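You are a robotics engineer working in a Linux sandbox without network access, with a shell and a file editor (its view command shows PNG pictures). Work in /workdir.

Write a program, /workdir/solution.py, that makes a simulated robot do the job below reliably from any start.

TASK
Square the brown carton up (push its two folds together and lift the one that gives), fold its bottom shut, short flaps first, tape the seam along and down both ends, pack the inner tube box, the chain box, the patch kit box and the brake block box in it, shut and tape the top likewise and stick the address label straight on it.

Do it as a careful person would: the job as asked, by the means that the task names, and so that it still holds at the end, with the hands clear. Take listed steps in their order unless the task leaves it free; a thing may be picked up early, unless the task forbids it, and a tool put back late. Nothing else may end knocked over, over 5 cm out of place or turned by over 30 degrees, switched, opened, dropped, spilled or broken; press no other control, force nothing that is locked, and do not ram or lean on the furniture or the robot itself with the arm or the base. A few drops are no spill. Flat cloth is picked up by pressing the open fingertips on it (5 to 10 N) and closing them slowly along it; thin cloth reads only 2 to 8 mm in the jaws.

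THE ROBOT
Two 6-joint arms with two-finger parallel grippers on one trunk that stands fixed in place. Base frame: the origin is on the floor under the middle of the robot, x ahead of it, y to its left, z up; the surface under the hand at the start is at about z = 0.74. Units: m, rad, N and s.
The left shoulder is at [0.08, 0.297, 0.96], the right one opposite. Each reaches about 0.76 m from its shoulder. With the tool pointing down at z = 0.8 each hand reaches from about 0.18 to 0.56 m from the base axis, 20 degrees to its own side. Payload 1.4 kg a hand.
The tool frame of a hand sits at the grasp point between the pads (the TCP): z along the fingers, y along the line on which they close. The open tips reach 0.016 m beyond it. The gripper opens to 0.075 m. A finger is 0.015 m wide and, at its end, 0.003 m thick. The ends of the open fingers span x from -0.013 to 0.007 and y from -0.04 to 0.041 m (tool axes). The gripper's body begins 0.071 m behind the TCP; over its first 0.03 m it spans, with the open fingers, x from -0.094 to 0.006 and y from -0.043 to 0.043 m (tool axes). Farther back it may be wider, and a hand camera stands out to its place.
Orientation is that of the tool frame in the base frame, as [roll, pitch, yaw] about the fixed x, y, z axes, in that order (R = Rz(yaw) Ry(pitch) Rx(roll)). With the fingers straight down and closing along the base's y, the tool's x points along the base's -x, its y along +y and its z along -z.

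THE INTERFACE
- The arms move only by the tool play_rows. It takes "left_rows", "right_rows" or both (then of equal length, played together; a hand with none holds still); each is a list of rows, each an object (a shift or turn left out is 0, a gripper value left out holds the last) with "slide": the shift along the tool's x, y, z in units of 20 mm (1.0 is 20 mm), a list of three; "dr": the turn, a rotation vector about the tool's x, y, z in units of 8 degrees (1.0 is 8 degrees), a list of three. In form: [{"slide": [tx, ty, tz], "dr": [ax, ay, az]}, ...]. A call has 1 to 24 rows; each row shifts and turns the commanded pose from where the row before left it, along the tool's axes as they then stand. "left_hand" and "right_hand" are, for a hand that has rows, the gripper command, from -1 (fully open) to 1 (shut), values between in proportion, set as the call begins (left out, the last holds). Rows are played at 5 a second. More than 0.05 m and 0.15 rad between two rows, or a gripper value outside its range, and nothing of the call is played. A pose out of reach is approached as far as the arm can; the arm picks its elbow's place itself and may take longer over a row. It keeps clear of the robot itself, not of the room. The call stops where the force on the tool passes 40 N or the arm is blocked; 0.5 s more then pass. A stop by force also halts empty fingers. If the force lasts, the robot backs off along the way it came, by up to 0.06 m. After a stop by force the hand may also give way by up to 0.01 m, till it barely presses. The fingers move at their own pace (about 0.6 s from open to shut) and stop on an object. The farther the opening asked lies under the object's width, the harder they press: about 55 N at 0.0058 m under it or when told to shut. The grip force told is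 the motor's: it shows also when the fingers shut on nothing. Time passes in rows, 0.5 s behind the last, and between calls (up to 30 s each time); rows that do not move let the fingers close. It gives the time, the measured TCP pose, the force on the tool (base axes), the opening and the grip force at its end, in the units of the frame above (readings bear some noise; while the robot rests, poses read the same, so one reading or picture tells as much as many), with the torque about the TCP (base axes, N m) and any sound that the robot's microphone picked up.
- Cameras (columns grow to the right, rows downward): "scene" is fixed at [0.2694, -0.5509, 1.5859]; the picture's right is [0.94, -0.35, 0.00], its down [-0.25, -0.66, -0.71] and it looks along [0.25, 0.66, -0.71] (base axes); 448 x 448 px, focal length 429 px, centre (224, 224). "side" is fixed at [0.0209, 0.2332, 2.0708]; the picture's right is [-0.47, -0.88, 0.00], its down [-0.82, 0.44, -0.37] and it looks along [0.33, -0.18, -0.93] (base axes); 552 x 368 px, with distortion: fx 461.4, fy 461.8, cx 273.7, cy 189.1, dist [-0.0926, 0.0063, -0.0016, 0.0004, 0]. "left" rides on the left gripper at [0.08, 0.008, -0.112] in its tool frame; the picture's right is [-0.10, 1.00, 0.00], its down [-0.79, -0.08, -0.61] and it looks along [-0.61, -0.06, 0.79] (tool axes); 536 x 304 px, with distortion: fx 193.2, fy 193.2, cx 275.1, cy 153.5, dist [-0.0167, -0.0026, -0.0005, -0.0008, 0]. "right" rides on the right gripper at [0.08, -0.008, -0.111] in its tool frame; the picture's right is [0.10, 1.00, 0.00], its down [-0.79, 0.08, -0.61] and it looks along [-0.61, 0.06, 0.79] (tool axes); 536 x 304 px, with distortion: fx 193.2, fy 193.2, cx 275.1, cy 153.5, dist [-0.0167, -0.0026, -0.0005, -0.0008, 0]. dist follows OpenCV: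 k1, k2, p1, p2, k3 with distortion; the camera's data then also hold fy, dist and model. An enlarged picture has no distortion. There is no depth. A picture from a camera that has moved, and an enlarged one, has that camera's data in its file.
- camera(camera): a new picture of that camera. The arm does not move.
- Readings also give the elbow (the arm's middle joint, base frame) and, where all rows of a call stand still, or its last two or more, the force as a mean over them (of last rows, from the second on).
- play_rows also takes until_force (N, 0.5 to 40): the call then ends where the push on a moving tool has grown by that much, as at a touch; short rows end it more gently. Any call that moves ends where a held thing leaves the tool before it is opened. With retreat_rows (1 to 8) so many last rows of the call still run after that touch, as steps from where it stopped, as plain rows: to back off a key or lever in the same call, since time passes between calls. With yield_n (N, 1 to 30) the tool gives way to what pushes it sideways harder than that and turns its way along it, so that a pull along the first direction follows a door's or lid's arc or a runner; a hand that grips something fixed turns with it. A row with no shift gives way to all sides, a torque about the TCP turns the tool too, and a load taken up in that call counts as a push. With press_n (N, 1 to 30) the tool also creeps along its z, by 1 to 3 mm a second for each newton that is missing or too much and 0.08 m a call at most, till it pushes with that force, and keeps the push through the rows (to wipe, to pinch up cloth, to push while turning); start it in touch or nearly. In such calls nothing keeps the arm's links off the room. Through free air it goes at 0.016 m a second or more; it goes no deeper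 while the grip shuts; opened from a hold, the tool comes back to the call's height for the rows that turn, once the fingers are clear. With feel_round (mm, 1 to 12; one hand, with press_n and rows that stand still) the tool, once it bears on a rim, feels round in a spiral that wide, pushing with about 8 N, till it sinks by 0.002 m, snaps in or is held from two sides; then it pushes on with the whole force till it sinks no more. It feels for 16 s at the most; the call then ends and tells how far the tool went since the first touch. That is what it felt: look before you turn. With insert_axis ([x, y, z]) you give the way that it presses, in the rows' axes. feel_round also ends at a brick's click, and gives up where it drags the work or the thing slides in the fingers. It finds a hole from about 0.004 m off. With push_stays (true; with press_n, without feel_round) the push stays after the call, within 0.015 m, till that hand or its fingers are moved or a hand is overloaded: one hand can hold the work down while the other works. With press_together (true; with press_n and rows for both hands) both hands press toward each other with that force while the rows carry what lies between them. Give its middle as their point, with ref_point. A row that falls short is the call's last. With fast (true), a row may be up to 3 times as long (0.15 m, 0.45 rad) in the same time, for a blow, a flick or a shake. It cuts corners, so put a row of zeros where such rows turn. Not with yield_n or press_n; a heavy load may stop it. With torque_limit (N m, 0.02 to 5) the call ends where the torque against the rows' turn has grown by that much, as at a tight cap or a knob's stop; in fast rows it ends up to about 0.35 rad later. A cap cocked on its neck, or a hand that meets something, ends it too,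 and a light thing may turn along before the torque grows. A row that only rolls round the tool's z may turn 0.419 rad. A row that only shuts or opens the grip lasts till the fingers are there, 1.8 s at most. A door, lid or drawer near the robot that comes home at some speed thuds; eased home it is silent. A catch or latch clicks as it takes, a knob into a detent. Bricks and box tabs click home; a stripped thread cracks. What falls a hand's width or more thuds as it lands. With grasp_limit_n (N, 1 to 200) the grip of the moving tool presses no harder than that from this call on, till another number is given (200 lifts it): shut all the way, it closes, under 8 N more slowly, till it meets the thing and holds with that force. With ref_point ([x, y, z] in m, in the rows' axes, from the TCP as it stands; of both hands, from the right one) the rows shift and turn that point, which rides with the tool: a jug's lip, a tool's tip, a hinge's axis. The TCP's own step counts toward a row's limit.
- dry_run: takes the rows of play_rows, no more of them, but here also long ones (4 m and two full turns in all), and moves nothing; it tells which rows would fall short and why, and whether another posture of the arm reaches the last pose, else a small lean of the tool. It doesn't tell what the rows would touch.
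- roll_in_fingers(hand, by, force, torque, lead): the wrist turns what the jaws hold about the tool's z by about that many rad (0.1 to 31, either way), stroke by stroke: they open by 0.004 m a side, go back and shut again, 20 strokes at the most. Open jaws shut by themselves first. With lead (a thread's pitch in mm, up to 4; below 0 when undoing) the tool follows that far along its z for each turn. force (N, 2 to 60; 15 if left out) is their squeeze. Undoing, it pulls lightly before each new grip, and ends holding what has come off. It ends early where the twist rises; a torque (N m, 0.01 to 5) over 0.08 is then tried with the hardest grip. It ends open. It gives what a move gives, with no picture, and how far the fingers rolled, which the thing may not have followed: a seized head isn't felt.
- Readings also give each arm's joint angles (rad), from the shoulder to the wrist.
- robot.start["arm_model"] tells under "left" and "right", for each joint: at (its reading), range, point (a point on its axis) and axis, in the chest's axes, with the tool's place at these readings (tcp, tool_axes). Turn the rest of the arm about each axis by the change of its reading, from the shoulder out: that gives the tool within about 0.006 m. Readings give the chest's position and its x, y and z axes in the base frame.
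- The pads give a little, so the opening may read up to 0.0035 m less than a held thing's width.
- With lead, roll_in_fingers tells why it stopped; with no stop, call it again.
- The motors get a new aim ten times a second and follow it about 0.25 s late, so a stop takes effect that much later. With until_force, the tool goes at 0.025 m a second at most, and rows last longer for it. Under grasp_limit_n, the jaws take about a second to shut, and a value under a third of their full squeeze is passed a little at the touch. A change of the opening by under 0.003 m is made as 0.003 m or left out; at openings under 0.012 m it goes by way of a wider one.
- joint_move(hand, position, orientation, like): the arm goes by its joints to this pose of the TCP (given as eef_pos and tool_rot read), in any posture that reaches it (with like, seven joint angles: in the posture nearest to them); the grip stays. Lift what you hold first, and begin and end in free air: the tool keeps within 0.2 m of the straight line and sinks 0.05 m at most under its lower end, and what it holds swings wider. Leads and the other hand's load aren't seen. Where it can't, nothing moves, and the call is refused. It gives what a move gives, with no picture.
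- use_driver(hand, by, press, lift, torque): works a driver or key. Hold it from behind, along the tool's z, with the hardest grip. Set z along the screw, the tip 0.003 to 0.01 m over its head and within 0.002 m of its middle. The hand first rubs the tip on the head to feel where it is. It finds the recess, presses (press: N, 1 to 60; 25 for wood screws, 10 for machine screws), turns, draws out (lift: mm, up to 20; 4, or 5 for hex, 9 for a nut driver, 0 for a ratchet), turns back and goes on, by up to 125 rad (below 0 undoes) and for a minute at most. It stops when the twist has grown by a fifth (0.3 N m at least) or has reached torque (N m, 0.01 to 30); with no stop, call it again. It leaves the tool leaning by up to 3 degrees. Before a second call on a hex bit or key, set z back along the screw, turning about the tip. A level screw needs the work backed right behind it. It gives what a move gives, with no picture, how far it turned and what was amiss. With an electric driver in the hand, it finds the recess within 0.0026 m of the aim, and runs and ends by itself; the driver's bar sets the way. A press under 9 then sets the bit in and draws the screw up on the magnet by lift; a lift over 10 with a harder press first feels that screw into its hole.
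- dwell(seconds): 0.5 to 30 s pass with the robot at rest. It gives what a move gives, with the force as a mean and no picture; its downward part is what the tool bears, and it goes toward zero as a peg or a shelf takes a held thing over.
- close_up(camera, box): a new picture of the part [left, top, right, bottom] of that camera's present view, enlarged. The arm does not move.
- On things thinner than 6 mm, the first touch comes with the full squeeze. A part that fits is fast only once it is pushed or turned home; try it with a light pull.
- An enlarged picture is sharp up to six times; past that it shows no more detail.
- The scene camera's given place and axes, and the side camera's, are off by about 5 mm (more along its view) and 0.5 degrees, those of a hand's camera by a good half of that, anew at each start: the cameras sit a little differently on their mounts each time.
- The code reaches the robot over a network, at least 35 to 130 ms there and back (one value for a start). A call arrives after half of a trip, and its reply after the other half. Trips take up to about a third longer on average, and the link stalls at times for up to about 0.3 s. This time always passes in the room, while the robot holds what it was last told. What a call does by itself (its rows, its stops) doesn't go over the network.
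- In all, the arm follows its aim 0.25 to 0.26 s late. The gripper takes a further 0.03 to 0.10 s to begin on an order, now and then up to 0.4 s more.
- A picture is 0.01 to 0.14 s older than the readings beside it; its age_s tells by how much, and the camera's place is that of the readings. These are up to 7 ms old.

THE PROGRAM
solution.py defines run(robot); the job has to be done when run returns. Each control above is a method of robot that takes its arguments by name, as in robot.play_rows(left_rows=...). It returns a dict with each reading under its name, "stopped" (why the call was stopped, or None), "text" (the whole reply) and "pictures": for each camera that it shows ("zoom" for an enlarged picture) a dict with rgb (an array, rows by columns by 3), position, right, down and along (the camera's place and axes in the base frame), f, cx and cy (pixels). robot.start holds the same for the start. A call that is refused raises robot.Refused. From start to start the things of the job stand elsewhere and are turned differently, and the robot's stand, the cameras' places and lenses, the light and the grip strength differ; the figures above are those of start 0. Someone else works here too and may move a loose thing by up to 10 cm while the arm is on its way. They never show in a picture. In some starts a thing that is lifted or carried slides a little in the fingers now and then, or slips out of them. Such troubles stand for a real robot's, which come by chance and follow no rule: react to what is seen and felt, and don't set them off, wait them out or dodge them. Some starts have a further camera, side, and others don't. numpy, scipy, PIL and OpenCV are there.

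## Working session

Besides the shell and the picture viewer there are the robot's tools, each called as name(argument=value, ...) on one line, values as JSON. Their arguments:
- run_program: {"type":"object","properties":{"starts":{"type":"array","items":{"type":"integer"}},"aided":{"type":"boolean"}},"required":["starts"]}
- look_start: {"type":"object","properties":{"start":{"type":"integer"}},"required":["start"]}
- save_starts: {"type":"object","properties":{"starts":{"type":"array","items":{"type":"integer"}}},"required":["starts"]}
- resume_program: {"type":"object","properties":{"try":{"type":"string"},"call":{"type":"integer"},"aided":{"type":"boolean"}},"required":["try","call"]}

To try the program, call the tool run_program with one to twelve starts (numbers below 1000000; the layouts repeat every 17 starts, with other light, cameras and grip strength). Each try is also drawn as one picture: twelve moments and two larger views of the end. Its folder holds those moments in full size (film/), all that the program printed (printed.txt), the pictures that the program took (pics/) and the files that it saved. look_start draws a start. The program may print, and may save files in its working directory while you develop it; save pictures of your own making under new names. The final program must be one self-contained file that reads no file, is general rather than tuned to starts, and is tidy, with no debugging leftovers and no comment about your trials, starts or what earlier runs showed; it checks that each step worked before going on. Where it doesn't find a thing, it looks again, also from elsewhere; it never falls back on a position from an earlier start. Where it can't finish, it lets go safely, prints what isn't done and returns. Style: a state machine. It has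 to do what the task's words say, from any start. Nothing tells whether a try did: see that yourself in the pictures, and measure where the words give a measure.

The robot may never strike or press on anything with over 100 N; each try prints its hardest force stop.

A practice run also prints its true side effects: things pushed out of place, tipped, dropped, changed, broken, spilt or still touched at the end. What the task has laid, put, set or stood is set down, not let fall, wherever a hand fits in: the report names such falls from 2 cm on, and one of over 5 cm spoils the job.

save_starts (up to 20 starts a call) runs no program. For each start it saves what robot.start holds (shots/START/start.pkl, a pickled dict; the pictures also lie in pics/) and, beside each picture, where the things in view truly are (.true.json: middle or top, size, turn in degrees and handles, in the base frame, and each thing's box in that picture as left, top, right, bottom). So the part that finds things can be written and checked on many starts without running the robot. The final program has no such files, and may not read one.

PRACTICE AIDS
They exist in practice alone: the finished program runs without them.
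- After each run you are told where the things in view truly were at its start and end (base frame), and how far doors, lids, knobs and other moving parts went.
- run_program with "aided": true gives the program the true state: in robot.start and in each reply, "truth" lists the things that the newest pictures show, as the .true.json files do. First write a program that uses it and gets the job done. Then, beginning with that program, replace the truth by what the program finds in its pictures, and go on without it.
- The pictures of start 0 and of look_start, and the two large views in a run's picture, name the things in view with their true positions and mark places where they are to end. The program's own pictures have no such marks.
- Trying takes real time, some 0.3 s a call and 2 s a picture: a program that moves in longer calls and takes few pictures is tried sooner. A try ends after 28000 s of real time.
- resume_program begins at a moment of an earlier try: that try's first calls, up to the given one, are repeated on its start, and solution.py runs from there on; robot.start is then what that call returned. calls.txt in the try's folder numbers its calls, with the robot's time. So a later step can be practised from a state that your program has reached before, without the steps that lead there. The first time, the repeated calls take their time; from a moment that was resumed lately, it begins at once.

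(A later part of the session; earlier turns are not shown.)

```bash
cd /workdir; sed -n 331,620p src/60_steps.py
```

```text
            raise Trouble('the carton did not lie down')
        return self.stand_up

    def stand_up(self):
        """Stand the carton with the right end up, at a place where the next work can be done on it."""
        carton, tip = self.world.carton, self.tip_due(self.world.carton)

        def rate(pose):
            return pose, 0 if self.carrying_cost(carton, pose, tip) < UNFIT and self.workable(pose) else UNFIT

        goal = best_of([search(self.places(carton.tipped(tip)), rate, 0)], 'work on the carton')
        if self.carry(goal, tip).upper_end() != self.end_in_work():
            raise Trouble('the carton does not stand as it should')
        return self.step_due()

    # ---- shutting an end

    def fold_short_flaps(self):
        """Fold both short flaps in at once, then let the left jaws hold both down."""
        hands, world, left, right = self.hands, self.world, self.left, self.right
        side, end = world.carton.left_side(), world.carton.upper_end()

        def plan(carton):
            if not self.workable(carton):
                raise Trouble('the carton cannot be shut where it stands')
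            self.first = min(LONG_SIDES, key=lambda first: shutting_cost(world, left, right, carton, first))
            spanning = swept(left, span_plan(world, left, carton.squared(), self.first)[0][-1:], OPEN)
            return {left: best_of([short_flap_plan(world, left, carton, side, 0.062)], 'fold a flap'),
                    right: best_of([short_flap_plan(world, right, carton, 2 - side, 0.052, spanning)], 'fold a flap')}

        left_way, right_way = self.approach('carton', plan, 0)
        hands.move({left: left_way, right: right_way}, step=0.008)
        hands.move({left: left_way[-3:3:-1]})
        carton = self.eyes.find('carton', world.carton.squared().bent([side], 60).bent([2 - side], 102))
        span = best_of([span_plan(world, left, carton, self.first)], 'hold the short flaps')
        hands.travel(left, span[0], world.everything(), OPEN)
        hands.settle(left)
        hands.move({left: span}, step=0.008)
        hands.move({right: shifted(right.aim, 0.03 * UP - 0.07 * right.aim.axes[:, 2])})
        carton = self.eyes.find('carton', carton.bent(SHORT_SIDES, 95))
        if min(carton.flaps[k, end] for k in SHORT_SIDES) < 80:
            raise Trouble('a short flap sprang up')
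        return self.fold_long_flaps

    def pinch(self, arm, plan):
        """Take a long flap between the jaws; give the aims that bend it and draw off it."""
        others = self.hands.spheres_of_other(arm)
        way, = self.approach('carton', lambda carton: {arm: best_of([plan(carton, others)], 'bend a flap')}, 0.034)
        self.hands.move({arm: way[:2]}, step=0.012)
        if self.hands.grip(arm, 0) < 0.0012:
            raise Trouble('the jaws missed a flap')
        return way[2:]

    def fold_long_flaps(self):
        """Bend the long flaps in; the right jaws bend the first over the held short ones, and keep hold of it."""
        hands, world, left, right = self.hands, self.world, self.left, self.right
        first, second, end = self.first, 4 - self.first, world.carton.upper_end()
        way = self.pinch(right, lambda carton, others: pinch_plan(
            world, right, carton, first, [*np.linspace(carton.flaps[first, end], 55, 5), FIRST_BEND], others, 0))
        hands.move({right: way[:-2]}, step=0.008)
        if left.aim.force.any():
            hands.move({left: shifted(left.aim, 0.1 * UP + 0.01 * world.carton.wall(second).axes[:, 0])})
        hands.move({right: way[-1]}, step=0.008)
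        self.eyes.find('carton', world.carton.bent([first], FIRST_BEND).bent(SHORT_SIDES, 88))
        way = self.pinch(left, lambda carton, others: second_bend_plan(world, left, carton, second, others))
        hands.move({left: way[:-1]}, step=0.008)
        hands.grip(left, 0.025)
        hands.move({left: way[-1]})
        self.eyes.find('carton', world.carton.bent([second], 30))
        return self.hold_seam

    def hold_seam(self):
        """Press both long flaps down with the left jaws, which take the first one over from the right."""
        hands, world, left, right = self.hands, self.world, self.left, self.right
        carton = world.carton
        taping = swept(with_gun(right, TAPING_HOLDS[3]), [roller_aim(TAPING_HOLDS[3], carton.lid(), *TAPE_UP[-1])])
        way, openings = best_of([seam_plan(world, left, carton, hands.spheres_of_other(left), taping)], 'hold the seam')
        hands.travel(left, way[0], world.everything(), openings[0])
        hands.settle(left)
        for i, (aim, opening) in enumerate(zip(way[1:], openings[1:])):
            if i == 4 and not carton.is_shut():
                hands.grip(right, 0.022)
                edge = LENGTH / 2 + (right.aim.point - carton.centre) @ carton.along()
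                hands.move({right: shifted(right.aim, -(edge + 0.055) * carton.along())}, step=0.01)
            hands.move({left: aim}, step=0.008, grip={left: opening})
        if not self.eyes.find('carton', carton.bent(SHORT_SIDES, 90).bent(LONG_SIDES, 88)).is_shut():
            raise Trouble('the long flaps did not go down')
        return self.tape

    def tape(self):
        """Roll the tape up one end wall, along the seam and down the other end wall, and tear it off."""
        hands, world, left, right = self.hands, self.world, self.left, self.right

        def roll(*places):
            return [roller_aim(hold, world.carton.lid(), *place) for place in places]

        self.take_gun(TAPING_HOLDS, [taping_plan(world, left, right, world.carton.lid(), [hold])[1] for hold in TAPING_HOLDS])
        hold = self.held[right].hold
        hands.move({right: shifted(right.aim, 0.08 * UP)}, step=0.015)
        self.approach('carton', lambda carton: {right: roll(TAPE_BEFORE)}, None)
        hold, slope = best_of([taping_plan(world, left, right, world.carton.lid(), [self.check_hold(right)])], 'tape the seam')
        hands.move({right: roll(TAPE_BEFORE)})
        hands.settle(right)
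        hands.move({right: roll(*TAPE_UP)}, step=0.007)
        hands.move({left: [shifted(left.aim, ZERO), shifted(left.aim, 0.03 * UP + 0.05 * world.carton.along())]}, step=0.012)
        hands.travel(left, left.raised(), world.everything(), 0)
        self.eyes.find('carton')
        hands.move({right: roll(*tape_along(slope))}, step=0.008)
        (over, brace), = self.approach('carton', lambda carton: {left: best_of(
            [brace_plan(world, left, carton.lid(), swept(right, roll(*tape_down(slope))))], 'brace the carton')}, 0)
        hands.move({left: [shifted(brace, ZERO), brace]}, step=0.006)
        hands.move({right: roll(*tape_down(slope))}, step=0.007)
        hands.move({left: [shifted(brace, ZERO), over]}, step=0.01)
        self.stand_back(left)
        hands.move({right: roll(*TAPE_OFF)}, step=0.015)
        self.put_down(right, self.held[right].home)
        return self.check_tape

    def check_tape(self):
        """See that the flaps stay down by themselves, and that the tape runs down both end walls."""
        self.eyes.look_at_ends()
        carton = self.eyes.find('carton', self.world.carton, sprung_back(self.world.carton))
        if not carton.is_shut() or not self.eyes.tape_shows():
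            raise Trouble('the tape is not on all the way')
        self.taped.add(carton.upper_end())
        self.world.things['carton'] = carton.bent(range(4), 90).changed(corner=90)
        return self.return_gun if TOP in self.taped else self.lay_on_side

    # ---- packing

    def take_box(self, name):
        """Grip a box and lift it; give the arm, and the place on the table that the box goes to, if any."""
        hands, world, half = self.hands, self.world, self.world.things[name].half
        arm = place = None

        def plan(box):
            nonlocal arm, place
            arm, hold, place = best_of([pack_plan(world, hands.arms, name)], f'pack the {name}')
            self.stand_back(hands.other(arm))
            return {arm: [shifted(placed(hold, box), 0.05 * UP), placed(hold, box)]}

        way, = self.approach(name, plan, jaws_for(world.things[name]))
        hands.move({arm: way}, step=0.012)
        hands.settle(arm)
        if abs(hands.grip(arm, 0, BOX_GRIP) - 2 * half[1]) > 0.006:
            raise Trouble(f'the jaws missed the {name}')
        spheres = np.c_[corners_of(ORIGIN._replace(half=half - 0.008)), np.full(8, 0.012)]
        self.note_held(arm, name, TIP, spheres, BOX_WEIGHTS[name])
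        hands.move({arm: shifted(arm.aim, 0.05 * UP)}, step=0.015)
        return arm, place

    def fetch_box(self):
        """Draw the next box out from where the jaws cannot get at it."""
        name, goal = self.unpacked[0], None

        def plan(box):
            nonlocal goal
            way, goal = best_of([fetch_plan(self.world, self.left, name)], f'fetch the {name}')
            return {self.left: way}

        self.stand_back(self.right)
        way, = self.approach(name, plan, 0)
        self.hands.move({self.left: way}, step=0.008)
        if apart(self.world.things[name], self.eyes.find(name, goal)) < 0.015:
            raise Trouble(f'the {name} did not come along')
        return self.pack

    def pack(self):
        """Lay the next box in the carton, or else where the hand that packs it can get at it."""
        world, name = self.world, self.unpacked[0]
        if pack_plan(world, self.hands.arms, name)[1] >= UNFIT:
            return self.fetch_box
        arm, place = self.take_box(name)
        if place:
            self.put_down(arm, place)
            return self.pack

        def slot():
            way_round = turn(UP, 180 * (self.held[arm].hold.axes[0, 0] * arm.side < 0))
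            return moved(SLOTS[name]._replace(axes=way_round), ORIGIN, world.carton.floor())

        def plan(carton):
            hold = self.held[arm].hold
            way = way_in(arm, placed(hold, slot()), carton.floor())
            return {arm: best_of([(way, slot_costs(world, arm, carton, name, stack([hold]), 0.006)[0])], f'pack the {name}')}

        self.approach('carton', plan, None)
        self.check_hold(arm)
        goal = slot()
        self.release(arm, plan(world.carton)[arm], 0.011)
        world.things[name] = goal
        self.eyes.find('carton')
        self.eyes.find(name)
        del world.things[name]
        self.unpacked.remove(name)
        self.stand_back(arm)
        return self.pack if self.unpacked else self.fold_short_flaps

    # ---- the label

    def take_label(self):
        """Pinch the end of the label that stands out of the feeder, and draw the label off."""
        hands, world, left, hold = self.hands, self.world, self.left, None

        def plan(label):
            nonlocal hold
            hold, way = best_of([peeling_plan(world, hands.arms, world.carton)], 'take the label')
            return {left: way}

        self.stand_back(self.right)
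        if not self.workable(self.eyes.find('carton')):
            return self.stand_up
        way, = self.approach('label', plan, 0.025)
        hands.move({left: way[:2]}, step=0.008)
        hands.settle(left)
        hands.grip(left, 0)
        self.note_held(left, 'label', TIP, LABEL_SPHERES, 0)
        self.held[left] = self.held[left]._replace(hold=hold)
        hands.move({left: way[2]}, step=0.006)
        home = self.held[left].home
        if self.eyes.sight('label', [home], self.eyes.glance(home.centre, 0.12), ZERO).trusted():
            world.things['label'] = self.held.pop(left).home
            left.unload()
            raise Trouble('the label stayed in the feeder')
        return self.lay_label

    def draw_carton(self):
        """With the label in the left hand, draw the carton by its lid to where the label can be laid."""
        hands, world, hold = self.hands, self.world, self.held[self.left].hold
        poses = [world.carton.at(vec(x, y), world.carton.course()) for x, y in
                 zip(*grid(np.arange(0.28, 0.52, 0.03), np.arange(-0.24, 0.1, 0.04)))]
        goal = best_of([(pose, laying_plan(world, hands.arms, pose, hold)[1] + UNFIT * (not world.has_room_for(pose)))
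                        for pose in poses], 'lay the label')
        way, = self.approach('carton', lambda carton: {self.right: best_of(
            [drag_plan(self.right, carton.lid().centre, carton, goal, world.clutter(), 10)], 'draw the carton')}, 0)
        hands.move({self.right: way}, step=0.008)
        self.eyes.find('carton', goal)
        self.stand_back(self.right)
        return self.lay_label

    def lay_label(self):
        """Lay the label on the lid, hanging end first, and let go of it while the other hand holds that end down."""
        hands, world, left, right = self.hands, self.world, self.left, self.right
        way, = self.approach('carton', lambda carton: {left: best_of(
            [laying_plan(world, hands.arms, carton, self.held[left].hold)], 'lay the label')}, None)
        hands.move({left: way[:1]})
        hands.settle(left)
        hands.move({left: way[1:5]}, step=0.005)
        left.unload()
        dab = best_of([dab_plan(world, right, label_place(world.carton), 0.035, hands.spheres_of_other(right))], 'press the label')
        hands.travel(right, dab[0], world.everything(), 0)
        hands.settle(right)
        hands.move({right: dab[1:3]}, step=0.006)
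        hands.move({left: way[5]}, grip={left: 0.008}, rest=2)
        del self.held[left]
        self.label_spot = moved(label_place(world.carton), world.carton.lid(), ORIGIN)
        hands.move({left: way[6]}, step=0.006)
        hands.move({left: way[7]})
        hands.move({right: dab[3:]}, step=0.01)
        return self.press_label

    def press_label(self):
        """Press the label on from end to end, and see that it lies straight."""
        hands, world, right = self.hands, self.world, self.right

        def label():
            return moved(self.label_spot, ORIGIN, world.carton.lid())

        self.stand_back(self.left)
        for along in (0.038, 0, -0.038):
            way, = self.approach('carton', lambda carton: {right: best_of([dab_plan(world, right, label(), along)], 'press the label')}, 0)
            hands.move({right: way}, step=0.008)
        seen = self.eyes.find('label', label())
        del world.things['label']
        self.labelled = abs(wrap(bearing(seen.axes[:, 0]) - world.carton.course(), 180)) < 8
        return self.finish


def run(robot):
    Job(robot).run()
```

```bash
cd /workdir; cat src/55_eyes.py
```

```text
# ---------------------------------------------------------------- finding things

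def alone(block):
    return [block]


def gun_reds(gun):
    """The gun's handle, and its hub as a twelve-sided disc."""
    hub = [Block(ROLL + 0.026 * UP, turn(UP, angle), vec(0.0355, 0.0095, 0.0002)) for angle in range(0, 180, 30)]
    return [moved(part, ORIGIN, gun) for part in hub + [Block(HANDLE, LEVEL, HANDLE_HALF)]]


PRINT = dict(white=0.6, plaster=0, dark=0)
LOOKS = {'carton': Look(Carton.blocks, evidence(card=1, tape=1, dark=0, white=0, red=0, orange=0, yellow=0, green=0, blue=0), True),
         'gun': Look(gun_reds, evidence(red=1, dark=0, white=0, tape=0, orange=0)),
         'sign': Look(alone, evidence(white=1, dark=0, plaster=0, card=0, tape=0)),
         'feeder': Look(alone, evidence(dark=1, white=0)),
         'label': Look(alone, evidence(white=1, plaster=0, dark=-0.5)),
         'table': Look(alone, evidence(**{**dict.fromkeys(PALETTE, 0), 'wood': 1, 'plaster': -1, 'white': -1})),
         'inner tube box': Look(alone, evidence(blue=1, **PRINT)),
         'chain box': Look(alone, evidence(yellow=1, tape=0, card=-0.3, **PRINT)),
         'patch kit box': Look(alone, evidence(green=1, **PRINT)),
         'brake block box': Look(alone, evidence(orange=1, tape=0.7, red=0, card=-0.1, **PRINT))}

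# How freely a thing shifts (m) and turns (degrees) in a fit, and how far it is sought.
ON_TABLE, IN_HAND = vec(0.02, 0.02, 0, 0, 0, 8), vec(0.005, 0.002, 0.005, 1, 5, 2)
NEARBY, ANYWHERE = vec(0.13, 0.13, 50), vec(0.33, 0.65, 180)
WORKSPACE = vec(0.42, -0.05, TABLE)
HALVES = {'feeder': FEEDER_HALF, 'gun': GUN_HALF, **{name: slot.half for name, slot in SLOTS.items()}}


class Sighting(namedtuple('Sighting', 'thing support doubt')):
    """A pose of a thing, and how much of the pictures speaks for it and against it, in whole views of it."""

    def worth(self):
        return self.support - 2 * self.doubt

    def trusted(self):
        return self.support > 0.25 and self.doubt < 0.5 * self.support


def nudged(thing, x):
    """A thing shifted and turned by six numbers; for the carton, nine more bend its corner and its flaps."""
    centre, axes = thing.centre + x[:3], rotation(x[3:6] * DEG) @ thing.axes
    if isinstance(thing, Block):
        return thing._replace(centre=centre, axes=axes)
    corner, *bends = np.r_[x[6:], np.zeros(9)]
    carton = thing.changed(centre, axes, thing.corner + corner)
    return (carton if carton.upper_end() else carton.resting()).changed(
        flaps={key: min(angle + bend, 90 if key[0] in LONG_SIDES else 130) for (key, angle), bend in zip(thing.flaps.items(), bends)})


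def scan(look, guess, pictures, reach):
    """The pose, within a reach of the guess, that puts most of a thing on pixels of its colour."""
    random = np.random.default_rng(0)
    blocks = look.parts(guess)
    areas = vec(*[np.sort(block.half)[1:].prod() for block in blocks])
    points = np.array([blocks[i].centre - guess.centre + blocks[i].axes @ (blocks[i].half * np.sin(random.uniform(-1.3, 1.3, 3)))
                       for i in random.choice(len(blocks), 90, p=areas / areas.sum())])
    moves = random.uniform(-1, 1, (6000, 3)) * reach
    for strictness, step in ((0, 1), (0.5, 0.6), (1, 0.3), (2, 0.15), (2, 0)):
        places = guess.centre + moves[:, None] * vec(1, 1, 0) + points @ turn(UP, -moves[:, 2])
        seen = (picture.evidence_at(places) for picture in pictures)
        votes = sum(np.where(part > 0, part, strictness * part).sum(1) for part in seen)
        moves = np.repeat(moves[np.argsort(-votes)[:30]], 40, 0)
        moves += random.normal(0, step, moves.shape) * np.minimum(reach, (0.012, 0.012, 15))
    return nudged(guess, vec(*moves[0, :2], 0, 0, 0, moves[0, 2]))


def locate(look, guesses, pictures, others, spread, reach):
    """The best sighting of a thing in some pictures: near one of the guesses, or else within reach of them."""
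    def refined(guess):
        reaches = (0.022, 0.012, 0.007, 0.004) if look.creased else (0.012, 0.008, 0.005, 0.003)
        thing = nudged(guess, fit(lambda x: look.parts(nudged(guess, x)), spread, pictures, reaches, look.creased)[0])
        votes = sum(picture.agreement(look.parts(thing), guesses[0].centre) for picture in pictures)
        return Sighting(thing, *votes / max(4 * np.sort(block.half)[1:].prod() for block in look.parts(thing)))

    for picture in pictures:
        picture.attend(look, others)
    near = max(map(refined, guesses), key=Sighting.worth)
    if near.support > 0.5 and near.doubt < 0.02 * near.support:
        return near
    return max([near] + [refined(scan(look, guess, pictures, reach)) for guess in guesses], key=Sighting.worth)


def flat_carton_in(pictures):
    flat = Carton(WORKSPACE, axes_from(AHEAD, LEFT), 2).resting()
    return locate(LOOKS['carton'], [flat], pictures, TRUNK, ON_TABLE, vec(0.25, 0.35, 60)).thing


def play_of(carton):
    """How far the carton's pose, corner and flaps are likely to be from what is expected."""
    if carton.corner < 45:
        return np.r_[ON_TABLE, 6, np.full(8, 0.5)]
    covered = {end: min(carton.flaps[side, end] for side in LONG_SIDES) > 80 for end in (TOP, BOTTOM)}
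    return np.r_[ON_TABLE, 1 if max(carton.flaps.values()) > 80 else 6,
                 [0 if covered[end] and side in SHORT_SIDES else 12 if end == carton.upper_end() else 4
                  for side, end in carton.flaps]]


def pose_held(arm, hold, thing):
    return moved(ORIGIN._replace(half=thing.half), Block(*hold[:3]), Block(*arm.measured(hold.at)[:3]))


class Eyes:
    """Takes the pictures, and keeps the world up to date with them."""

    def __init__(self, hands, world):
        self.hands, self.world = hands, world
        data = hands.robot.start['pictures']
        self.cameras = {None: Camera('scene', data['scene']), **{arm: Camera(arm.name, data[arm.name], arm) for arm in hands.arms}}
        self.first = {arm: Picture(camera, data[camera.name], hands) for arm, camera in self.cameras.items()}
        self.learn_tints(self.first.values())
        self.surveyed = False

    def learn_tints(self, pictures):
        for camera in self.cameras.values():
            camera.tint = tint_of(np.vstack([picture.colours[::4, ::4].reshape(-1, 3)
                                             for picture in pictures if picture.camera is camera]))
        for picture in pictures:
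            picture.shares = None

    def shoot(self, arm=None):
        camera = self.cameras[arm]
        return Picture(camera, self.hands.robot.camera(camera=camera.name)['pictures'][camera.name], self.hands)

    def close_up(self, point, radius):
        """An enlarged picture by the scene camera of what lies round a point."""
        whole = self.first[None]
        pixel, depth = whole.project(point)
        half = min(radius * whole.focal[0] / depth, whole.size.min() / 2)
        pixel = np.clip(pixel, half, whole.size - half)
        reply = self.hands.robot.close_up(camera='scene', box=np.r_[pixel - half, pixel + half].astype(int).tolist())
        return Picture(self.cameras[None], reply['pictures']['zoom'], self.hands)

    def viewpoints(self, arm, point, blocks, count, direction=-UP):
        """Aims from which a hand's camera looks at a point, as unlike each other as can be."""
        lens = self.cameras[arm].mount
        index, across, distance = grid(np.arange(len(ATTITUDES)), (-0.45, 0, 0.45), (0.25, 0.33))
        sight = unit(np.outer(across, AHEAD) + vec(0, -0.3, 1)) @ lens.axes.T
        aims = Aim(point, ATTITUDES[index], lens.centre + distance[:, None] * sight)
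        aims = pick(aims, dot(aims.axes, sight[:, None]) @ unit(direction) > 0.72)
        blocks = [block._replace(margin=block.margin + 0.01) for block in blocks]
        q, cost = posture_costs(arm, Stage(aims, blocks, 0, self.hands.spheres_of_other(arm)))
        cost += np.maximum(0.27 - arm.chain(q).position[:, 0], 0) * 50
        q, chosen = q[cost < min(cost.min() + 0.5, UNFIT)], [arm.solve(arm.aim)]
        for _ in range(min(count, len(q))):
            chosen.append(q[np.argmax(np.min([norm((q - other) * LEVERS) for other in chosen], 0))])
        for i in range(1, len(chosen)):
            chosen[i:] = sorted(chosen[i:], key=lambda other: np.abs(other - chosen[i - 1]).max())
        return [arm.aim_of(q) for q in chosen[1:]]

    def calibrate(self, carton, pictures):
        """Find how the arms and cameras are off, from pictures of a carton that lay still; give its pose."""
        def model(x):
            for arm, part in zip(self.hands.arms, x[6:24].reshape(2, 9)):
                taught = arm.joints(vec(0.35, 0.2 * arm.side, 0.85), DOWN)
                arm.offset, arm.shift = part[:6], part[6:] + arm.chain(taught).position - arm.chain(taught + part[:6]).position
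            for camera, part in zip(self.cameras.values(), x[24:].reshape(3, 6)):
                camera.error = part
            for picture in pictures:
                picture.place()
            return nudged(carton, x[:6]).blocks()

        arm_spread = np.r_[vec(0.8, 0.6, 0.7, 3, 2, 3) * DEG, 0.004, 0.004, 0.004]
        scene_spread, hand_spread = np.r_[0.006, 0.006, 0.01, [0.5 * DEG] * 3], np.r_[0.003, 0.003, 0.006, [0.3 * DEG] * 3]
        spread = np.r_[ON_TABLE, arm_spread, arm_spread, scene_spread, hand_spread, hand_spread]
        x, _ = fit(model, spread, pictures, (0.06, 0.045, 0.03, 0.02, 0.012, 0.007, 0.004, 0.003), False)
        model(x)
        for arm in self.hands.arms:
            arm.aim = arm.aim_of(arm.true_joints(arm.wanted - arm.trim))
        return nudged(carton, x[:6])

    def survey(self):
        """Look at the flat carton from many sides, to learn both where things are and how the arms are off."""
        pictures = list(self.first.values())
        self.take_in(pictures + self.look_round((2 * flat_carton_in(pictures).centre + WORKSPACE) / 3, UNSEEN, 8))

    def take_in(self, pictures):
        """Calibrate, and find everything; twice over, since things hide each other."""
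        things = self.world.things
        self.learn_tints(pictures)
        things['carton'] = self.calibrate(flat_carton_in(pictures), pictures)
        self.find_table(pictures)
        sign = Block(vec(self.world.table_edge + 0.52, things['carton'].centre[1], TABLE + 0.131), turn(LEFT, 35), SIGN_HALF)
        things['sign'] = self.sight('sign', [sign], pictures, vec(0.07, 0.2, 20)).thing
        for name, half in HALVES.items():
            things[name] = self.sight(name, [Block(WORKSPACE + half[2] * UP, LEVEL, half)], pictures, ANYWHERE).thing
        for name in ('carton', *HALVES):
            self.seek(name, [things[name]], pictures)
        feeder = things['feeder'].centre
        label = self.seek('label', [Block(vec(*feeder[:2], LABEL_HEIGHT), LEVEL, LABEL_HALF)], pictures, vec(0.05, 0.05, 180))
        if (feeder - label.centre) @ label.axes[:, 0] < 0:
            things['label'] = label._replace(axes=turn(UP, 180) @ label.axes)
        self.surveyed = True

    def find_table(self, pictures):
        """Find the table's front edge, and the walls and shelves at its ends, in a map of where wood shows."""
        xs, ys = np.arange(-0.1, 1.2, 0.005), np.arange(-1.1, 0.9, 0.005)
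        points = np.stack(np.broadcast_arrays(xs[:, None], ys, TABLE), -1)
        for picture in pictures:
            picture.attend(LOOKS['table'], self.world.carton.blocks() + TRUNK)
        seen = np.array([picture.evidence_at(points) for picture in pictures])
        wood = seen.sum(0) / (np.abs(seen).sum(0) + 1)
        sums = cv2.matchTemplate(np.float32(wood), np.ones(np.rint(TABLE_SIZE / 0.005).astype(int), np.float32), cv2.TM_CCORR)
        front, right = np.unravel_index(sums.argmax(), sums.shape)
        self.world.table_edge = xs[front]
        self.world.walls = [Block(vec(0, ys[right] + beyond, 1), LEVEL, vec(1.5, 0.1, 1), margin)
                            for beyond, margin in ((-0.1, 0), (TABLE_SIZE[1] + 0.1, 0.04))]

    def look_round(self, point, blocks, count):
        """Pictures of what lies round a point, from several places by each hand, which ends raised."""
        hands, pictures = self.hands, []
        hands.travel(hands.right, hands.right.raised(), blocks)
        for arm in hands.arms:
            for i, aim in enumerate(self.viewpoints(arm, point, blocks, count)):
                hands.travel(arm, aim, blocks, rest=1)
                pictures += [self.shoot(arm)] + [self.close_up(point, 0.3) for _ in range(i % 4 == 0)]
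            hands.travel(arm, arm.raised(), blocks)
        return pictures + [self.shoot()]

    def glance(self, point, radius):
        """Pictures of what lies round a point, by the cameras that have it in view from where they are."""
        pictures = [self.close_up(point, radius)]
        for arm in self.hands.arms:
            lens = moved(self.cameras[arm].mount, ORIGIN, Block(*arm.measured()[:3]))
            x, y, z = (point - lens.centre) @ lens.axes
            if max(abs(x) - 1.4 * z, abs(y) - 0.8 * z) < radius / 3:
                pictures.append(self.shoot(arm))
        return pictures

    def sight(self, name, guesses, pictures, reach=NEARBY):
        spread = play_of(guesses[0]) if name == 'carton' else ON_TABLE
        return locate(LOOKS[name], guesses, pictures, self.world.all_but(name, *['carton'] * (name == 'label')), spread, reach)

    def find(self, name, *expected):
        """Find a thing where it is expected or was last seen, or near there, without moving."""
        guesses = expected or [self.world.things[name]]
        sighting = self.sight(name, guesses, self.glance(guesses[0].centre, 0.28 if name in ('carton', 'gun') else 0.17))
        if not sighting.trusted():
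            raise Trouble(f'the {name} is not to be seen')
        self.world.things[name] = sighting.thing
        return sighting.thing

    def find_held(self, arm, name, hold, thing):
        """A hold as the pictures show it: the thing may have shifted and turned between the pads."""
        def slid(x):
            return hold._replace(point=hold.point + hold.axes @ x[:3], axes=hold.axes @ rotation(x[3:] * DEG))

        pictures = self.glance(pose_held(arm, hold, thing).centre, 2 * thing.half[0])
        for picture in pictures:
            picture.attend(LOOKS[name], self.world.all_but())
        return slid(fit(lambda x: LOOKS[name].parts(pose_held(arm, slid(x), thing)), IN_HAND, pictures,
                        (0.015, 0.008, 0.005, 0.003), False)[0])

    def look_at_ends(self):
        """Bring the hands' cameras before the two end walls of the standing carton."""
        carton = self.world.carton
        for arm in self.hands.arms[::-1]:
            out = arm.side * carton.along()
            for aim in self.viewpoints(arm, carton.centre + LENGTH / 2 * out, self.world.everything(), 1, -out - 0.5 * UP):
                self.hands.travel(arm, aim, self.world.everything(), rest=1)

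    def tape_shows(self):
        """Whether the seam and the middles of both end walls are warmer in colour than the card beside them."""
        carton, lid = self.world.carton, self.world.carton.lid()
        spots = [vec(along, 0, 0.002) for along in (-0.08, 0, 0.08)] + [vec(side * 0.115, 0, -0.025) for side in (-1, 1)]
        points = lid.centre + (np.array(spots)[:, None] + np.outer((-0.05, -0.006, 0.006, 0.05), LEFT)) @ lid.axes.T
        gains = []
        for picture in self.glance(lid.centre, 0.2):
            picture.attend(LOOKS['carton'], self.world.clutter())
            pixels, depth = picture.project(points)
            bare = depth - 0.008 < picture.depths(pixels.reshape(-1, 2), carton.blocks()).reshape(depth.shape)
            warmth = picture.sample(picture.colours[..., 0], pixels)
            gain = warmth[:, 1:3].min(1) - warmth[:, ::3].mean(1)
            gains.append(np.where(np.all(bare & picture.shows(pixels, depth), 1), gain, -1))
        return np.max(gains, 0).min() > 0.12

    def seek(self, name, guesses, pictures, reach=NEARBY):
        """Find a thing in these pictures; failing that, look from above where it was, then all over the table."""
        sighting = self.sight(name, guesses, pictures, reach)
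        for point in (guesses[0].centre, WORKSPACE + 0.3 * LEFT, WORKSPACE - 0.3 * LEFT):
            if not sighting.trusted():
                pictures = self.look_round(point, self.world.everything(), 2)
                sighting = self.sight(name, [nudged(guess, np.r_[(point - guess.centre)[:2], np.zeros(4)]) for guess in guesses],
                                      pictures, reach + vec(0.12, 0.12, 0))
        if not sighting.trusted():
            raise Trouble(f'the {name} is nowhere to be found')
        self.world.things[name] = sighting.thing
        return sighting.thing
```

```bash
cd /workdir; cat src/50_vision.py; cat exp/drive.py; cat tools/job.sh; cat exp/see.py | head -40
```

```text
# ---------------------------------------------------------------- pictures

# Colours as (warmth, greenness, lightness); the first two count from the card's, the last from the table's.
PALETTE = {'card': (0, 0, 0.1), 'wood': (-0.23, -0.02, 0), 'plaster': (-0.35, -0.04, 0.25),
           'white': (-0.42, -0.05, 0.7), 'dark': (-0.42, -0.05, -0.6), 'blue': (-1.05, -0.09, -0.1),
           'green': (-0.45, 0.33, 0), 'yellow': (0.5, 0.32, 0), 'red': (0.4, -0.37, 0),
           'tape': (0.42, 0.06, 0), 'orange': (0.72, -0.03, 0.1)}

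Look = namedtuple('Look', 'parts evidence creased', defaults=(False,))
Look.__doc__ = "How a thing shows: its blocks at a pose, and how much each colour speaks for it."
Edges = namedtuple('Edges', 'index pixels across')


def evidence(**weights):
    return vec(*[weights.get(name, -1) for name in PALETTE])


def colours_of(rgb):
    red, green, blue = np.moveaxis(np.log(cv2.GaussianBlur(np.float32(rgb), (0, 0), 0.7) + 8), -1, 0)
    return np.stack([red - blue, green - (red + blue) / 2, (red + green + blue) / 3], -1)


def tint_of(colours):
    """The colour of card to a camera, from where the peaks of card, wood and grey things lie."""
    warmth = max(np.arange(0.3, 0.68, 0.01), key=lambda card: sum(
        np.sum(np.abs(colours[:, 0] - card - PALETTE[name][0]) < 0.03) ** 0.5 for name in ('card', 'wood', 'dark')))
    return np.median(colours[np.abs(colours[:, 0] - warmth) < 0.05], 0) * vec(1, 1, 0)


def depths(origin, rays, blocks):
    """How far along each ray the first of the blocks lies."""
    nearest, rays = np.full(len(rays), np.inf), np.float32(rays.T)
    for block in blocks:
        slope = 1 / (np.float32(block.axes.T) @ rays + 1e-12)
        middle, half = np.float32((block.centre - origin) @ block.axes)[:, None], np.float32(block.half)[:, None]
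        enter, leave = (middle * slope - half * np.abs(slope)).max(0), (middle * slope + half * np.abs(slope)).min(0)
        nearest = np.where((enter > 0) & (enter < leave), np.minimum(enter, nearest), nearest)
    return nearest


@lru_cache(maxsize=None)
def edge_pattern(half):
    """Points on the longer edges of a block, each followed by the direction of its edge."""
    rows, spacing = [], np.clip(max(half) / 8, 0.006, 0.03)
    for axis in np.flatnonzero(np.array(half) > 0.004):
        count = int(np.ceil(2 * half[axis] / spacing))
        points = np.stack(grid((2 * np.arange(count) + 1) / count - 1, (-1, 1), (-1, 1)), -1)
        rows += [[*point, *LEVEL[axis]] for point in np.roll(points, axis, 1) * half]
    return np.array(rows)


def edges_of(blocks):
    patterns = [(block, edge_pattern(tuple(block.half))) for block in blocks]
    return (np.vstack([block.centre + pattern[:, :3] @ block.axes.T for block, pattern in patterns]),
            np.vstack([pattern[:, 3:] @ block.axes.T for block, pattern in patterns]))


def pose_in(data):
    return Block(vec(*data['position']), axes_from(vec(*data['along']), vec(*data['right'])), ZERO)


class Camera:
    """The scene camera, or the one on an arm's hand."""

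    def __init__(self, name, data, arm=None):
        self.name, self.arm = name, arm
        self.mount = arm and moved(pose_in(data), Block(*arm.chain(arm.read)[:2], ZERO), ORIGIN)
        self.error = np.zeros(6)    # shift and turn on its mount
        self.tint = None


class Picture:
    """A picture, where it was taken from, and what of it the arms hide."""

    STRIDE = 4

    def __init__(self, camera, data, hands):
        self.camera, arm = camera, camera.arm
        self.focal, self.middle = vec(data['f'], data.get('fy', data['f'])), vec(data['cx'], data['cy']) - 0.5
        lens = np.r_[np.c_[np.diag(self.focal), self.middle], [UP]]
        self.colours = colours_of(cv2.undistort(data['rgb'], lens, np.array(data.get('dist', np.zeros(5)))))
        self.size = vec(*self.colours.shape[1::-1])
        self.given = pose_in(data)
        self.reading = arm and arm.joints(*moved(ORIGIN, camera.mount, self.given)[:2])
        self.place()
        self.lattice = np.stack(grid(*(np.arange(0, size, self.STRIDE) for size in self.size)), -1)
        self.arms = self.arm_depths(hands)
        self.shares = self.image = self.cover = None

    def place(self):
        """Work out the camera's true pose from the present calibration."""
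        camera, pose = self.camera, self.given
        if camera.arm:
            pose = moved(camera.mount, ORIGIN, Block(*camera.arm.aim_of(camera.arm.true_joints(self.reading))[:3]))
        self.pose = moved(Block(camera.error[:3], rotation(camera.error[3:]), ZERO), ORIGIN, pose)

    def project(self, points):
        local = (points - self.pose.centre) @ self.pose.axes
        return self.middle + self.focal * local[..., :2] / np.maximum(local[..., 2:], 1e-3), local[..., 2]

    def rays(self, pixels):
        return ((pixels - self.middle) / self.focal) @ self.pose.axes[:, :2].T + self.pose.axes[:, 2]

    def depths(self, pixels, blocks):
        return depths(self.pose.centre, self.rays(pixels), blocks)

    def arm_depths(self, hands):
        rays, nearest = self.rays(self.lattice), np.full(len(self.lattice), 9.0)
        length = norm(rays)
        for arm in hands.arms:
            centres, radii = arm.spheres(arm.true_joints(arm.read), hands.width(arm))
            for centre, radius in zip(centres - self.pose.centre, radii + 0.005):
                along = rays @ centre / length
                inside = radius ** 2 - centre @ centre + along ** 2
                enter = (along - np.sqrt(np.abs(inside))) / length
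                nearest = np.where((inside > 0) & (enter > 0.02), np.minimum(enter, nearest), nearest)
        return nearest

    def attend(self, look, others):
        """Get ready to look for a thing that these other blocks may hide."""
        if self.shares is None:
            colours = self.colours - np.float32(self.camera.tint)
            colours[..., 2] -= np.median(np.r_[colours[np.abs(colours[..., 0] + 0.17) < 0.13][::7, 2], 4.6])
            colours = np.moveaxis(colours, -1, 0)
            gaps = np.stack([sum((weight * (part - value)) ** 2 for part, value, weight in zip(colours, colour, (1, 1.5, 0.2)))
                             for colour in PALETTE.values()])
            self.shares = (gaps + 1e-4) ** -2
            self.shares /= self.shares.sum(0)
        self.image = np.tensordot(np.float32(look.evidence), self.shares, 1)
        self.cover = np.minimum(self.arms, self.depths(self.lattice, others))

    def shows(self, pixels, depth):
        cell = np.clip(np.rint(pixels / self.STRIDE), 0, (self.size - 1) // self.STRIDE).astype(int)
        cover = self.cover.reshape(int(np.ceil(self.size[0] / self.STRIDE)), -1)[cell[..., 0], cell[..., 1]]
        return (depth > 0.02) & (depth < cover) & np.all((pixels > 1) & (pixels < self.size - 2), -1)

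    @staticmethod
    def sample(image, pixels):
        return cv2.remap(image, np.float32(pixels), None, cv2.INTER_LINEAR, borderMode=cv2.BORDER_REPLICATE)

    def evidence_at(self, points):
        pixels, depth = self.project(points)
        return self.sample(self.image, pixels) * self.shows(pixels, depth)

    def agreement(self, blocks, point):
        """The areas within the blocks' outline that speak for and against them, as if they lay at this point."""
        votes = self.image[::self.STRIDE, ::self.STRIDE].T.ravel()[self.depths(self.lattice, blocks) < self.cover]
        depth = max(self.project(point)[1], 0.6 * norm(point - self.pose.centre))
        return vec(votes[votes > 0].sum(), -votes[votes < 0].sum()) * (self.STRIDE * depth / self.focal[0]) ** 2

    def match(self, blocks, reach, creased):
        """Find the blocks' edges in the picture, within a reach (in metres) of where they should be."""
        points, ways = edges_of(blocks)
        pixels, depth = self.project(points)
        index = np.flatnonzero(self.shows(pixels, depth) & (depth < self.depths(pixels, blocks) + 0.002))
        pixels, depth = pixels[index], depth[index]
        along = unit(self.project(points[index] + 1e-3 * ways[index])[0] - pixels + 1e-9)
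        across = along[:, ::-1] * vec(1, -1)
        if not len(index):
            return Edges(index, pixels, across)
        before, behind = (np.isfinite(self.depths(pixels + side * across, blocks)) for side in (-1, 1))
        outward, radius = before * 1.0 - behind, np.maximum(reach * self.focal[0] / depth, 3.5)
        places = np.linspace(-1.4, 1.4, 43)
        lines = pixels[:, None] + (radius[:, None] * places)[..., None] * across[:, None]
        offsets = places[:, None] - places[6:-6]
        kernel = -offsets * np.exp(-(offsets / 0.22) ** 2)
        kernel /= np.abs(kernel).sum(0) / 2

        def steps(image):
            return np.mean([self.sample(image, lines + side * along[:, None]) for side in (-1.5, 0, 1.5)], 0) @ kernel

        light = np.tanh(np.abs(steps(self.colours[..., 2])) / 0.25)
        strength = np.maximum(outward[:, None] * steps(self.image), 0) * (0.6 + light)
        strength += light * (outward == 0)[:, None] * (creased and reach < 0.013)
        best = np.argmax(strength * (1 - 0.4 * places[6:-6] ** 2), 1)
        near = strength ** 4 * (np.abs(np.arange(31) - best[:, None]) <= 2) + 1e-12
        found = (strength[np.arange(len(best)), best] > 0.3) & (best > 0) & (best < 30)
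        pixels = pixels + (radius * (near @ places[6:-6]) / near.sum(1))[:, None] * across
        return Edges(index[found], pixels[found], (across * depth[:, None] / self.focal[0])[found])


def fit(model, spread, pictures, reaches, creased):
    """The parameters at which the edges of a model's blocks lie on those in the pictures, and how many do.

    The spread tells how far each parameter is likely to be from zero.
    """
    x, moves = np.zeros(np.count_nonzero(spread)), np.diag(spread)[spread > 0]

    def misses(x):
        points = edges_of(model(x @ moves))[0]
        return np.concatenate([dot(picture.project(points[edges.index])[0] - edges.pixels, edges.across)
                               for picture, edges in zip(pictures, found)])

    for reach in reaches:
        blocks = model(x @ moves)
        found = [picture.match(blocks, reach, creased) for picture in pictures]
        miss, step = misses(x), 0 * x
        slopes = np.array([(misses(x + 0.01 * way) - miss) / 0.01 for way in np.eye(len(x))])
        for scale in reach * vec(1, 0.5, 0.25, 0.25, 0.25):
            weight = 0.25 / (scale ** 2 + (miss + step @ slopes) ** 2)
            step = np.linalg.solve(slopes * weight @ slopes.T + np.eye(len(x)), -slopes * weight @ miss - x)
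        x = x + step
    return x @ moves, np.sum(np.abs(miss + step @ slopes) < 0.0015)


def save_job(J,state):
    if MOCK: return
    r=J.hands.robot; J.hands.robot=None; keep={k:v for k,v in J.__dict__.items() if k not in('hands','left','right','world','eyes')}; keep['held']={a.name:h for a,h in J.held.items()}
    pickle.dump(plain(dict(n=r.n,truth=r.truth,state=state,H=J.hands,W=J.world,E=eyes_state(J.eyes),J=keep)),open('state%d.pkl'%r.n,'wb')); J.hands.robot=r
def make_job(robot,path=None):
    mock_eyes() if MOCK else watch_eyes()
    if not path: return Job(Spy(robot)),'survey'
    d=load_state(path); J=Job.__new__(Job); J.__dict__.update(d['J']); J.hands,J.world=d['H'],d['W']; J.left,J.right=J.hands.arms; J.held={getattr(J,a):h for a,h in J.held.items()}
    J.hands.robot=r=Spy(robot,d['n']); r.truth={**d['truth'],**r.truth}; J.eyes=eyes_from(d['E'],J.hands,J.world); J.eyes.rg=np.random.default_rng(0)
    return J,d['state']
def drive(robot,path=None,until=None,count=99,state=None,hybrid=False,troubles=6,trace=False):
    global HYBRID; HYBRID=hybrid
    J,st=make_job(robot,path); state=getattr(J,state or st); failures=Counter()
    if trace: trace_moves(J,trace)
    while state and count:
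        log('=== #%d %s t=%.0f cpu=%.0f'%(J.hands.robot.n,state.__name__,J.hands.reply['time_s'],time.process_time()),cstr(J.world.carton) if MOCK and J.world.things else ''); count-=1; WHY.clear()
        try: state=state()
        except Trouble as e:
            log('TROUBLE',e,'#%d'%J.hands.robot.n,[f.name+':%d'%f.lineno for f in traceback.extract_tb(e.__traceback__)[1:]]); MOCK or print(state.__name__,e)
            if 'posture' in str(e): log(*[w[:200] for w in WHY[-2:]],sep='\n')
            elif not MOCK: log(*[astr(J.hands,a) for a in J.hands.arms],sep='\n')
            key=state,len(J.taped),len(J.unpacked); failures[key]+=1; state=J.take_stock if failures[key]<TRIES else J.finish; troubles-=1
            if troubles<0: count=0
        except Exception:
            log(traceback.format_exc()); raise
        save_job(J,state and state.__name__)
        if state and state.__name__==until: break
    log('=== end #%d'%J.hands.robot.n)
    return J

def trace_moves(J,name):
    move=Hands.move
    def _move(H,paths,step=.025,grip=None,rest=0,**o):
        if sys._getframe(1).f_code.co_name in('travel','settle','grip') or not paths: return move(H,paths,step,grip,rest,**o)
        paths={a:p if isinstance(p,list) else [p] for a,p in paths.items()}
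        for i in range(max(map(len,paths.values()))):
            move(H,{a:p[min(i,len(p)-1)] for a,p in paths.items()},step,grip,rest,**o); J.eyes.close_up(J.world.carton.centre,.25); c=true_thing(H.robot.now,'carton',J.world.carton)
            log(' >%d'%H.robot.n,cstr(c),'tilt %.1f'%(c.axes[2,0]/DEG),'' if c.upper_end() else flat_frame(c).centre[:2],*['\n        '+astr(H,a) for a in paths if a.aim.force.any()])
    Hands.move=_move
#!/bin/bash
# tools/job.sh "python args of drive" [more files]
cd /workdir; A="$1"; shift; cat src/*.py exp/dev.py exp/why.py exp/aid.py exp/drive.py > solution.py; echo "def run(robot): drive(robot,$A)" >> solution.py; cat /dev/null "$@" >> solution.py; python3 -m py_compile solution.py
exec(open('/workdir/exp/replay.py').read())
A=[];B=[]
for rec in records(sys.argv[1]):
    if rec['n'] not in eval(sys.argv[2]) or rec['kind']!='sight' or len(sys.argv)>5 and sys.argv[5] not in rec['name']: continue
    r,E,P=scene_of(rec); s=E.sight(r['name'],r['guesses'],P,*r['args']); t=true_thing(r['truth'],r['name'],r['guesses'][0]); L=LOOKS[r['name']]
    print(r['n'],s[1:],t and errors(r['name'],s.thing,t))
    for p in P:
        a,b=detail(p,(t or s.thing).centre,float(sys.argv[3]),[L.parts(s.thing)],int(sys.argv[4])); A.append(a);B.append(b)
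show(A+B,len(A))
```

```bash
cd /workdir; ls runs | tail -8; ls runs/094_start100 | head -50 | tr '\n' ' '; echo; grep -n "===\|TROUBLE" runs/094_start100/log.txt | cut -c1-200 | head -50
```

```text
090_start3
091_start3
092_start3
093_start3
094_start100
094_start101
094_start102
094_start103
calls.txt film film.png finds.pkl log.txt pics printed.txt solution.py state210.pkl state231.pkl state270.pkl state288.pkl state305.pkl state327.pkl state359.pkl state375.pkl state413.pkl state415.pkl state418.pkl state419.pkl state48.pkl state74.pkl 
1:=== #0 survey t=0 cpu=1 
8:=== #48 lay_gun_ready t=107 cpu=54 
12:=== #74 open_up t=164 cpu=56 
32:TROUBLE neither fold gives #210 ['open_up:1971']
35:=== #210 take_stock t=344 cpu=85 
42:=== #231 open_up t=402 cpu=91 
48:=== #270 square_up t=472 cpu=103 
51:=== #288 stand_up t=504 cpu=105 
54:=== #305 fold_short_flaps t=540 cpu=113 
58:=== #327 fold_long_flaps t=580 cpu=118 
63:=== #359 hold_seam t=628 cpu=123 
65:=== #375 tape t=650 cpu=124 
75:TROUBLE a move was cut short: out of reach #413 ['tape:2151', 'move:1152']
78:=== #413 take_stock t=721 cpu=131 
80:TROUBLE the left arm would run into the robot #415 ['take_stock:1760', 'let_go:1871', 'stand_back:1824', 'travel:1206']
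83:=== #415 take_stock t=724 cpu=131 
87:TROUBLE a move was cut short: out of reach #418 ['take_stock:1760', 'let_go:1870', 'draw_back:1194', 'move:1152']
90:=== #418 take_stock t=726 cpu=131 
91:TROUBLE the left arm would run into the robot #419 ['take_stock:1760', 'let_go:1871', 'stand_back:1824', 'travel:1206']
94:=== end #419
```

```bash
cd /workdir; sed -n 1,32p runs/094_start100/log.txt | cut -c1-220; sed -n 63,78p runs/094_start100/log.txt | cut -c1-260; sed -n 395,414p runs/094_start100/calls.txt | cut -c1-200; ls runs/094_start100/pics | tail -22 | tr '\n' ' '
```

```text
=== #0 survey t=0 cpu=1 
common [0. 0. 0.] edge 0.310 wall 0.430 [-0.7  0.9 -0.3 -0.4  0.4 -5.9] [ 0.1  0.4 -1.3  4.4 -1.6 -0.7]
#48 take_in chain box [0.58  0.092 0.755] -76 | off 346 slrl 7.46/0.37 2s -6 +2 +0 yaw-2.0 <<<<9
#48 take_in brake block box [ 0.777 -0.182  0.755] -90 | off 537 slrl 1.48/0.01 2s +283 -477 +0 yaw+74.2 <<<<665
#48 take_in chain box [0.58  0.092 0.755] -76 | off 0 slrl 10.63/0.57 3s -6 +2 +0 yaw-1.9 <<<<9
#48 take_in brake block box [0.489 0.299 0.755] 18 | off 10 slrl 1.88/0.69 3s -5 +4 +0 yaw+2.4 <<<<9
#48 take_in label [0.668 0.138 0.815] -0 | off 24 slrl 5.14/0.32 3s -7 -2 +0 yaw-0.5 <<<<8
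=== #48 lay_gun_ready t=107 cpu=54 
#55 take_gun gun [ 0.537 -0.484  0.769] 5 | off 3 sr 2.79/0.13 0s -12 -1 +0 yaw-0.1 <<<<12
#64 held gun slid [0. 0. 0.] [0. 0. 0.] -11 +0 +3 yaw-1.9 tilt+0.5 | -11 +0 +3 yaw-1.9 tilt+0.5 |
#74 put_down gun [ 0.472 -0.587  0.769] 26 | off 2 sr 1.97/0.03 0s -13 +0 +0 yaw+0.2 <<<<13
=== #74 open_up t=164 cpu=56 
#84 slide_flat carton 0.500 -0.170 0.746 u90 z0.00 th2  | off 1 slr 5.83/0.04 1s -9 +1 -0 yaw-0.5 th+0  <<<<10
#88 slide_flat carton 0.442 -0.227 0.746 u89 z-0.00 th2  | off 8 slr 6.20/0.03 1s -8 +1 -0 yaw-0.7 th-0  <<<<9
#96 open_up carton 0.442 -0.227 0.746 u89 z-0.00 th2  | off 1 slr 6.63/0.07 1s -9 +2 -0 yaw-0.5 th+0  <<<<10
#108 open_up carton 0.442 -0.214 0.747 u88 z0.00 th2  | off 21 slr 7.07/0.11 1s -9 +1 +1 yaw-0.9 th+1  <<<<10
#112 open_up carton 0.441 -0.206 0.747 u88 z0.00 th2  | off 23 slr 6.12/0.05 1s -8 +2 -0 yaw-0.3 th-0  <<<<9
#122 open_up carton 0.442 -0.192 0.747 u87 z0.00 th2  | off 21 slr 6.74/0.11 1s -9 +1 +1 yaw-0.8 th+1  <<<<10
#126 open_up carton 0.441 -0.179 0.747 u87 z-0.00 th2  | off 30 slr 6.13/0.06 1s -8 +4 -1 yaw-0.5 th-1  <<<<9
#136 open_up carton 0.441 -0.160 0.747 u86 z0.00 th2  | off 24 slr 6.64/0.11 1s -8 +1 +1 yaw-0.8 th+1  <<<<9
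#140 open_up carton 0.440 -0.148 0.747 u86 z-0.00 th2  | off 34 slr 6.18/0.06 1s -7 +4 -2 yaw-0.8 th-1  <<<<9
#150 open_up carton 0.431 -0.132 0.747 u81 z-0.00 th2  | off 29 slr 6.79/0.08 1s -7 +2 +0 yaw-0.4 th+0  
#154 open_up carton 0.427 -0.124 0.747 u80 z-0.00 th2  | off 35 slr 6.27/0.06 1s -6 +3 -1 yaw-0.7 th-1  
#164 open_up carton 0.428 -0.117 0.747 u79 z0.00 th2  | off 19 slr 6.61/0.08 1s -7 +2 +0 yaw-0.3 th+0  
#168 open_up carton 0.424 -0.113 0.746 u77 z-0.00 th2  | off 17 slr 5.99/0.05 1s -6 +3 -1 yaw-0.4 th-1  
#178 open_up carton 0.437 -0.081 0.747 u72 z0.00 th2  | off 45 slr 5.53/0.04 1s -7 +2 +0 yaw-0.2 th+0  
#182 open_up carton 0.433 -0.072 0.747 u70 z-0.00 th2  | off 51 slr 5.44/0.07 1s -8 -2 -2 yaw-0.5 th-1  <<<<9
#192 open_up carton 0.434 -0.062 0.747 u67 z-0.00 th2  | off 25 slr 4.71/0.02 1s -7 +3 +0 yaw-0.1 th+0  
#196 open_up carton 0.434 -0.060 0.747 u65 z0.00 th2  | off 24 slr 4.30/0.03 1s -6 +4 -1 yaw-0.3 th-1  
#206 open_up carton 0.451 -0.037 0.747 u67 z-0.00 th2  | off 33 slr 4.07/0.05 1s -7 +2 +0 yaw+0.0 th+0 B2+3 
#210 open_up carton 0.435 -0.014 0.747 u60 z-0.00 th2  | off 44 slr 4.19/0.13 1s -8 -5 -1 yaw+1.5 th-4  <<<<12
TROUBLE neither fold gives #210 ['open_up:1971']
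=== #359 hold_seam t=628 cpu=123 
#375 hold_seam carton 0.407 -0.087 0.871 u87 z-1.00 th89 B0=90 T1=5 B1=90 B2=90 B3=90 | off 5 slr 3.82/0.10 1s -5 +6 -1 yaw-0.1 th-0 T0-11 T2-3 <<<<11
=== #375 tape t=650 cpu=124 
#384 take_gun gun [ 0.472 -0.587  0.769] 26 | off 8 slr 0.49/0.03 1s -13 -0 +0 yaw-0.2 <<<<13
#394 tape carton 0.408 -0.087 0.871 u87 z-1.00 th89 B0=90 T1=5 B1=90 T2=-3 B2=90 B3=90 | off 2 sl 3.34/0.10 1s -5 +5 -1 yaw+0.4 th-1 T0-11 <<<<11
#397 held gun slid [-0.  0. -1.] [-0.1 -0.5  0.4] -5 +3 +6 yaw-9.2 tilt-1.5 | -5 +2 +6 yaw-11.8 tilt-1.9 |
   #402 None ['heard: rip, rip']
   #404 None ['heard: snap']
#408 tape carton 0.358 0.342 1.054 u177 z-0.96 th88 T0=-11 B0=85 T1=6 B1=50 T2=-3 B2=89 B3=-4 | off 18 sl 0.09/2.15 1s +39 -424 -183 yaw+84.1 th+1 B0+5 B1+31 B3+92 <<<<590
   #411 None ['right hand out of reach, approached as far as the arm can: row 17 (row 17: the arm would meet the other arm; short by 0.004 m and 0.017 rad)']
   #412 refused it found no way there; nothing moved
   #413 refused it found no way there; nothing moved
TROUBLE a move was cut short: out of reach #413 ['tape:2151', 'move:1152']
l [0.277 0.312 1.202] err [0 0 0] dq [0. 0. 0. 0. 0. 0.] F [0. 0. 0.] w 0.0048
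r [0.307 0.308 1.252] err [0 0 0] dq [0. 0. 0. 0. 0. 0.] F [-0.2 -0.1 -2.2] w 0.0218
=== #413 take_stock t=721 cpu=131 
395 685.1 s close_up
396 685.3 s camera
397 685.4 s camera
398 686.6 s play_rows
399 687.4 s play_rows
400 688.2 s play_rows
401 689.0 s play_rows
402 694.5 s play_rows
403 695.4 s play_rows
404 697.9 s play_rows
405 699.6 s play_rows
406 705.1 s play_rows
407 705.2 s close_up
408 705.3 s camera
409 711.5 s play_rows
410 716.9 s play_rows
411 720.9 s play_rows
412 722.7 s play_rows
413 724.5 s play_rows
414 726.2 s play_rows
418_right.json 418_right.png 426_zoom.json 426_zoom.png 427_left.json 427_left.png 428_right.json 428_right.png 437_zoom.json 437_zoom.png 438_left.json 438_left.png 439_zoom.json 439_zoom.png 440_left.json 440_left.png 441_right.json 441_right.png 452_zoom.json 452_zoom.png 453_left.json 453_left.png 
```

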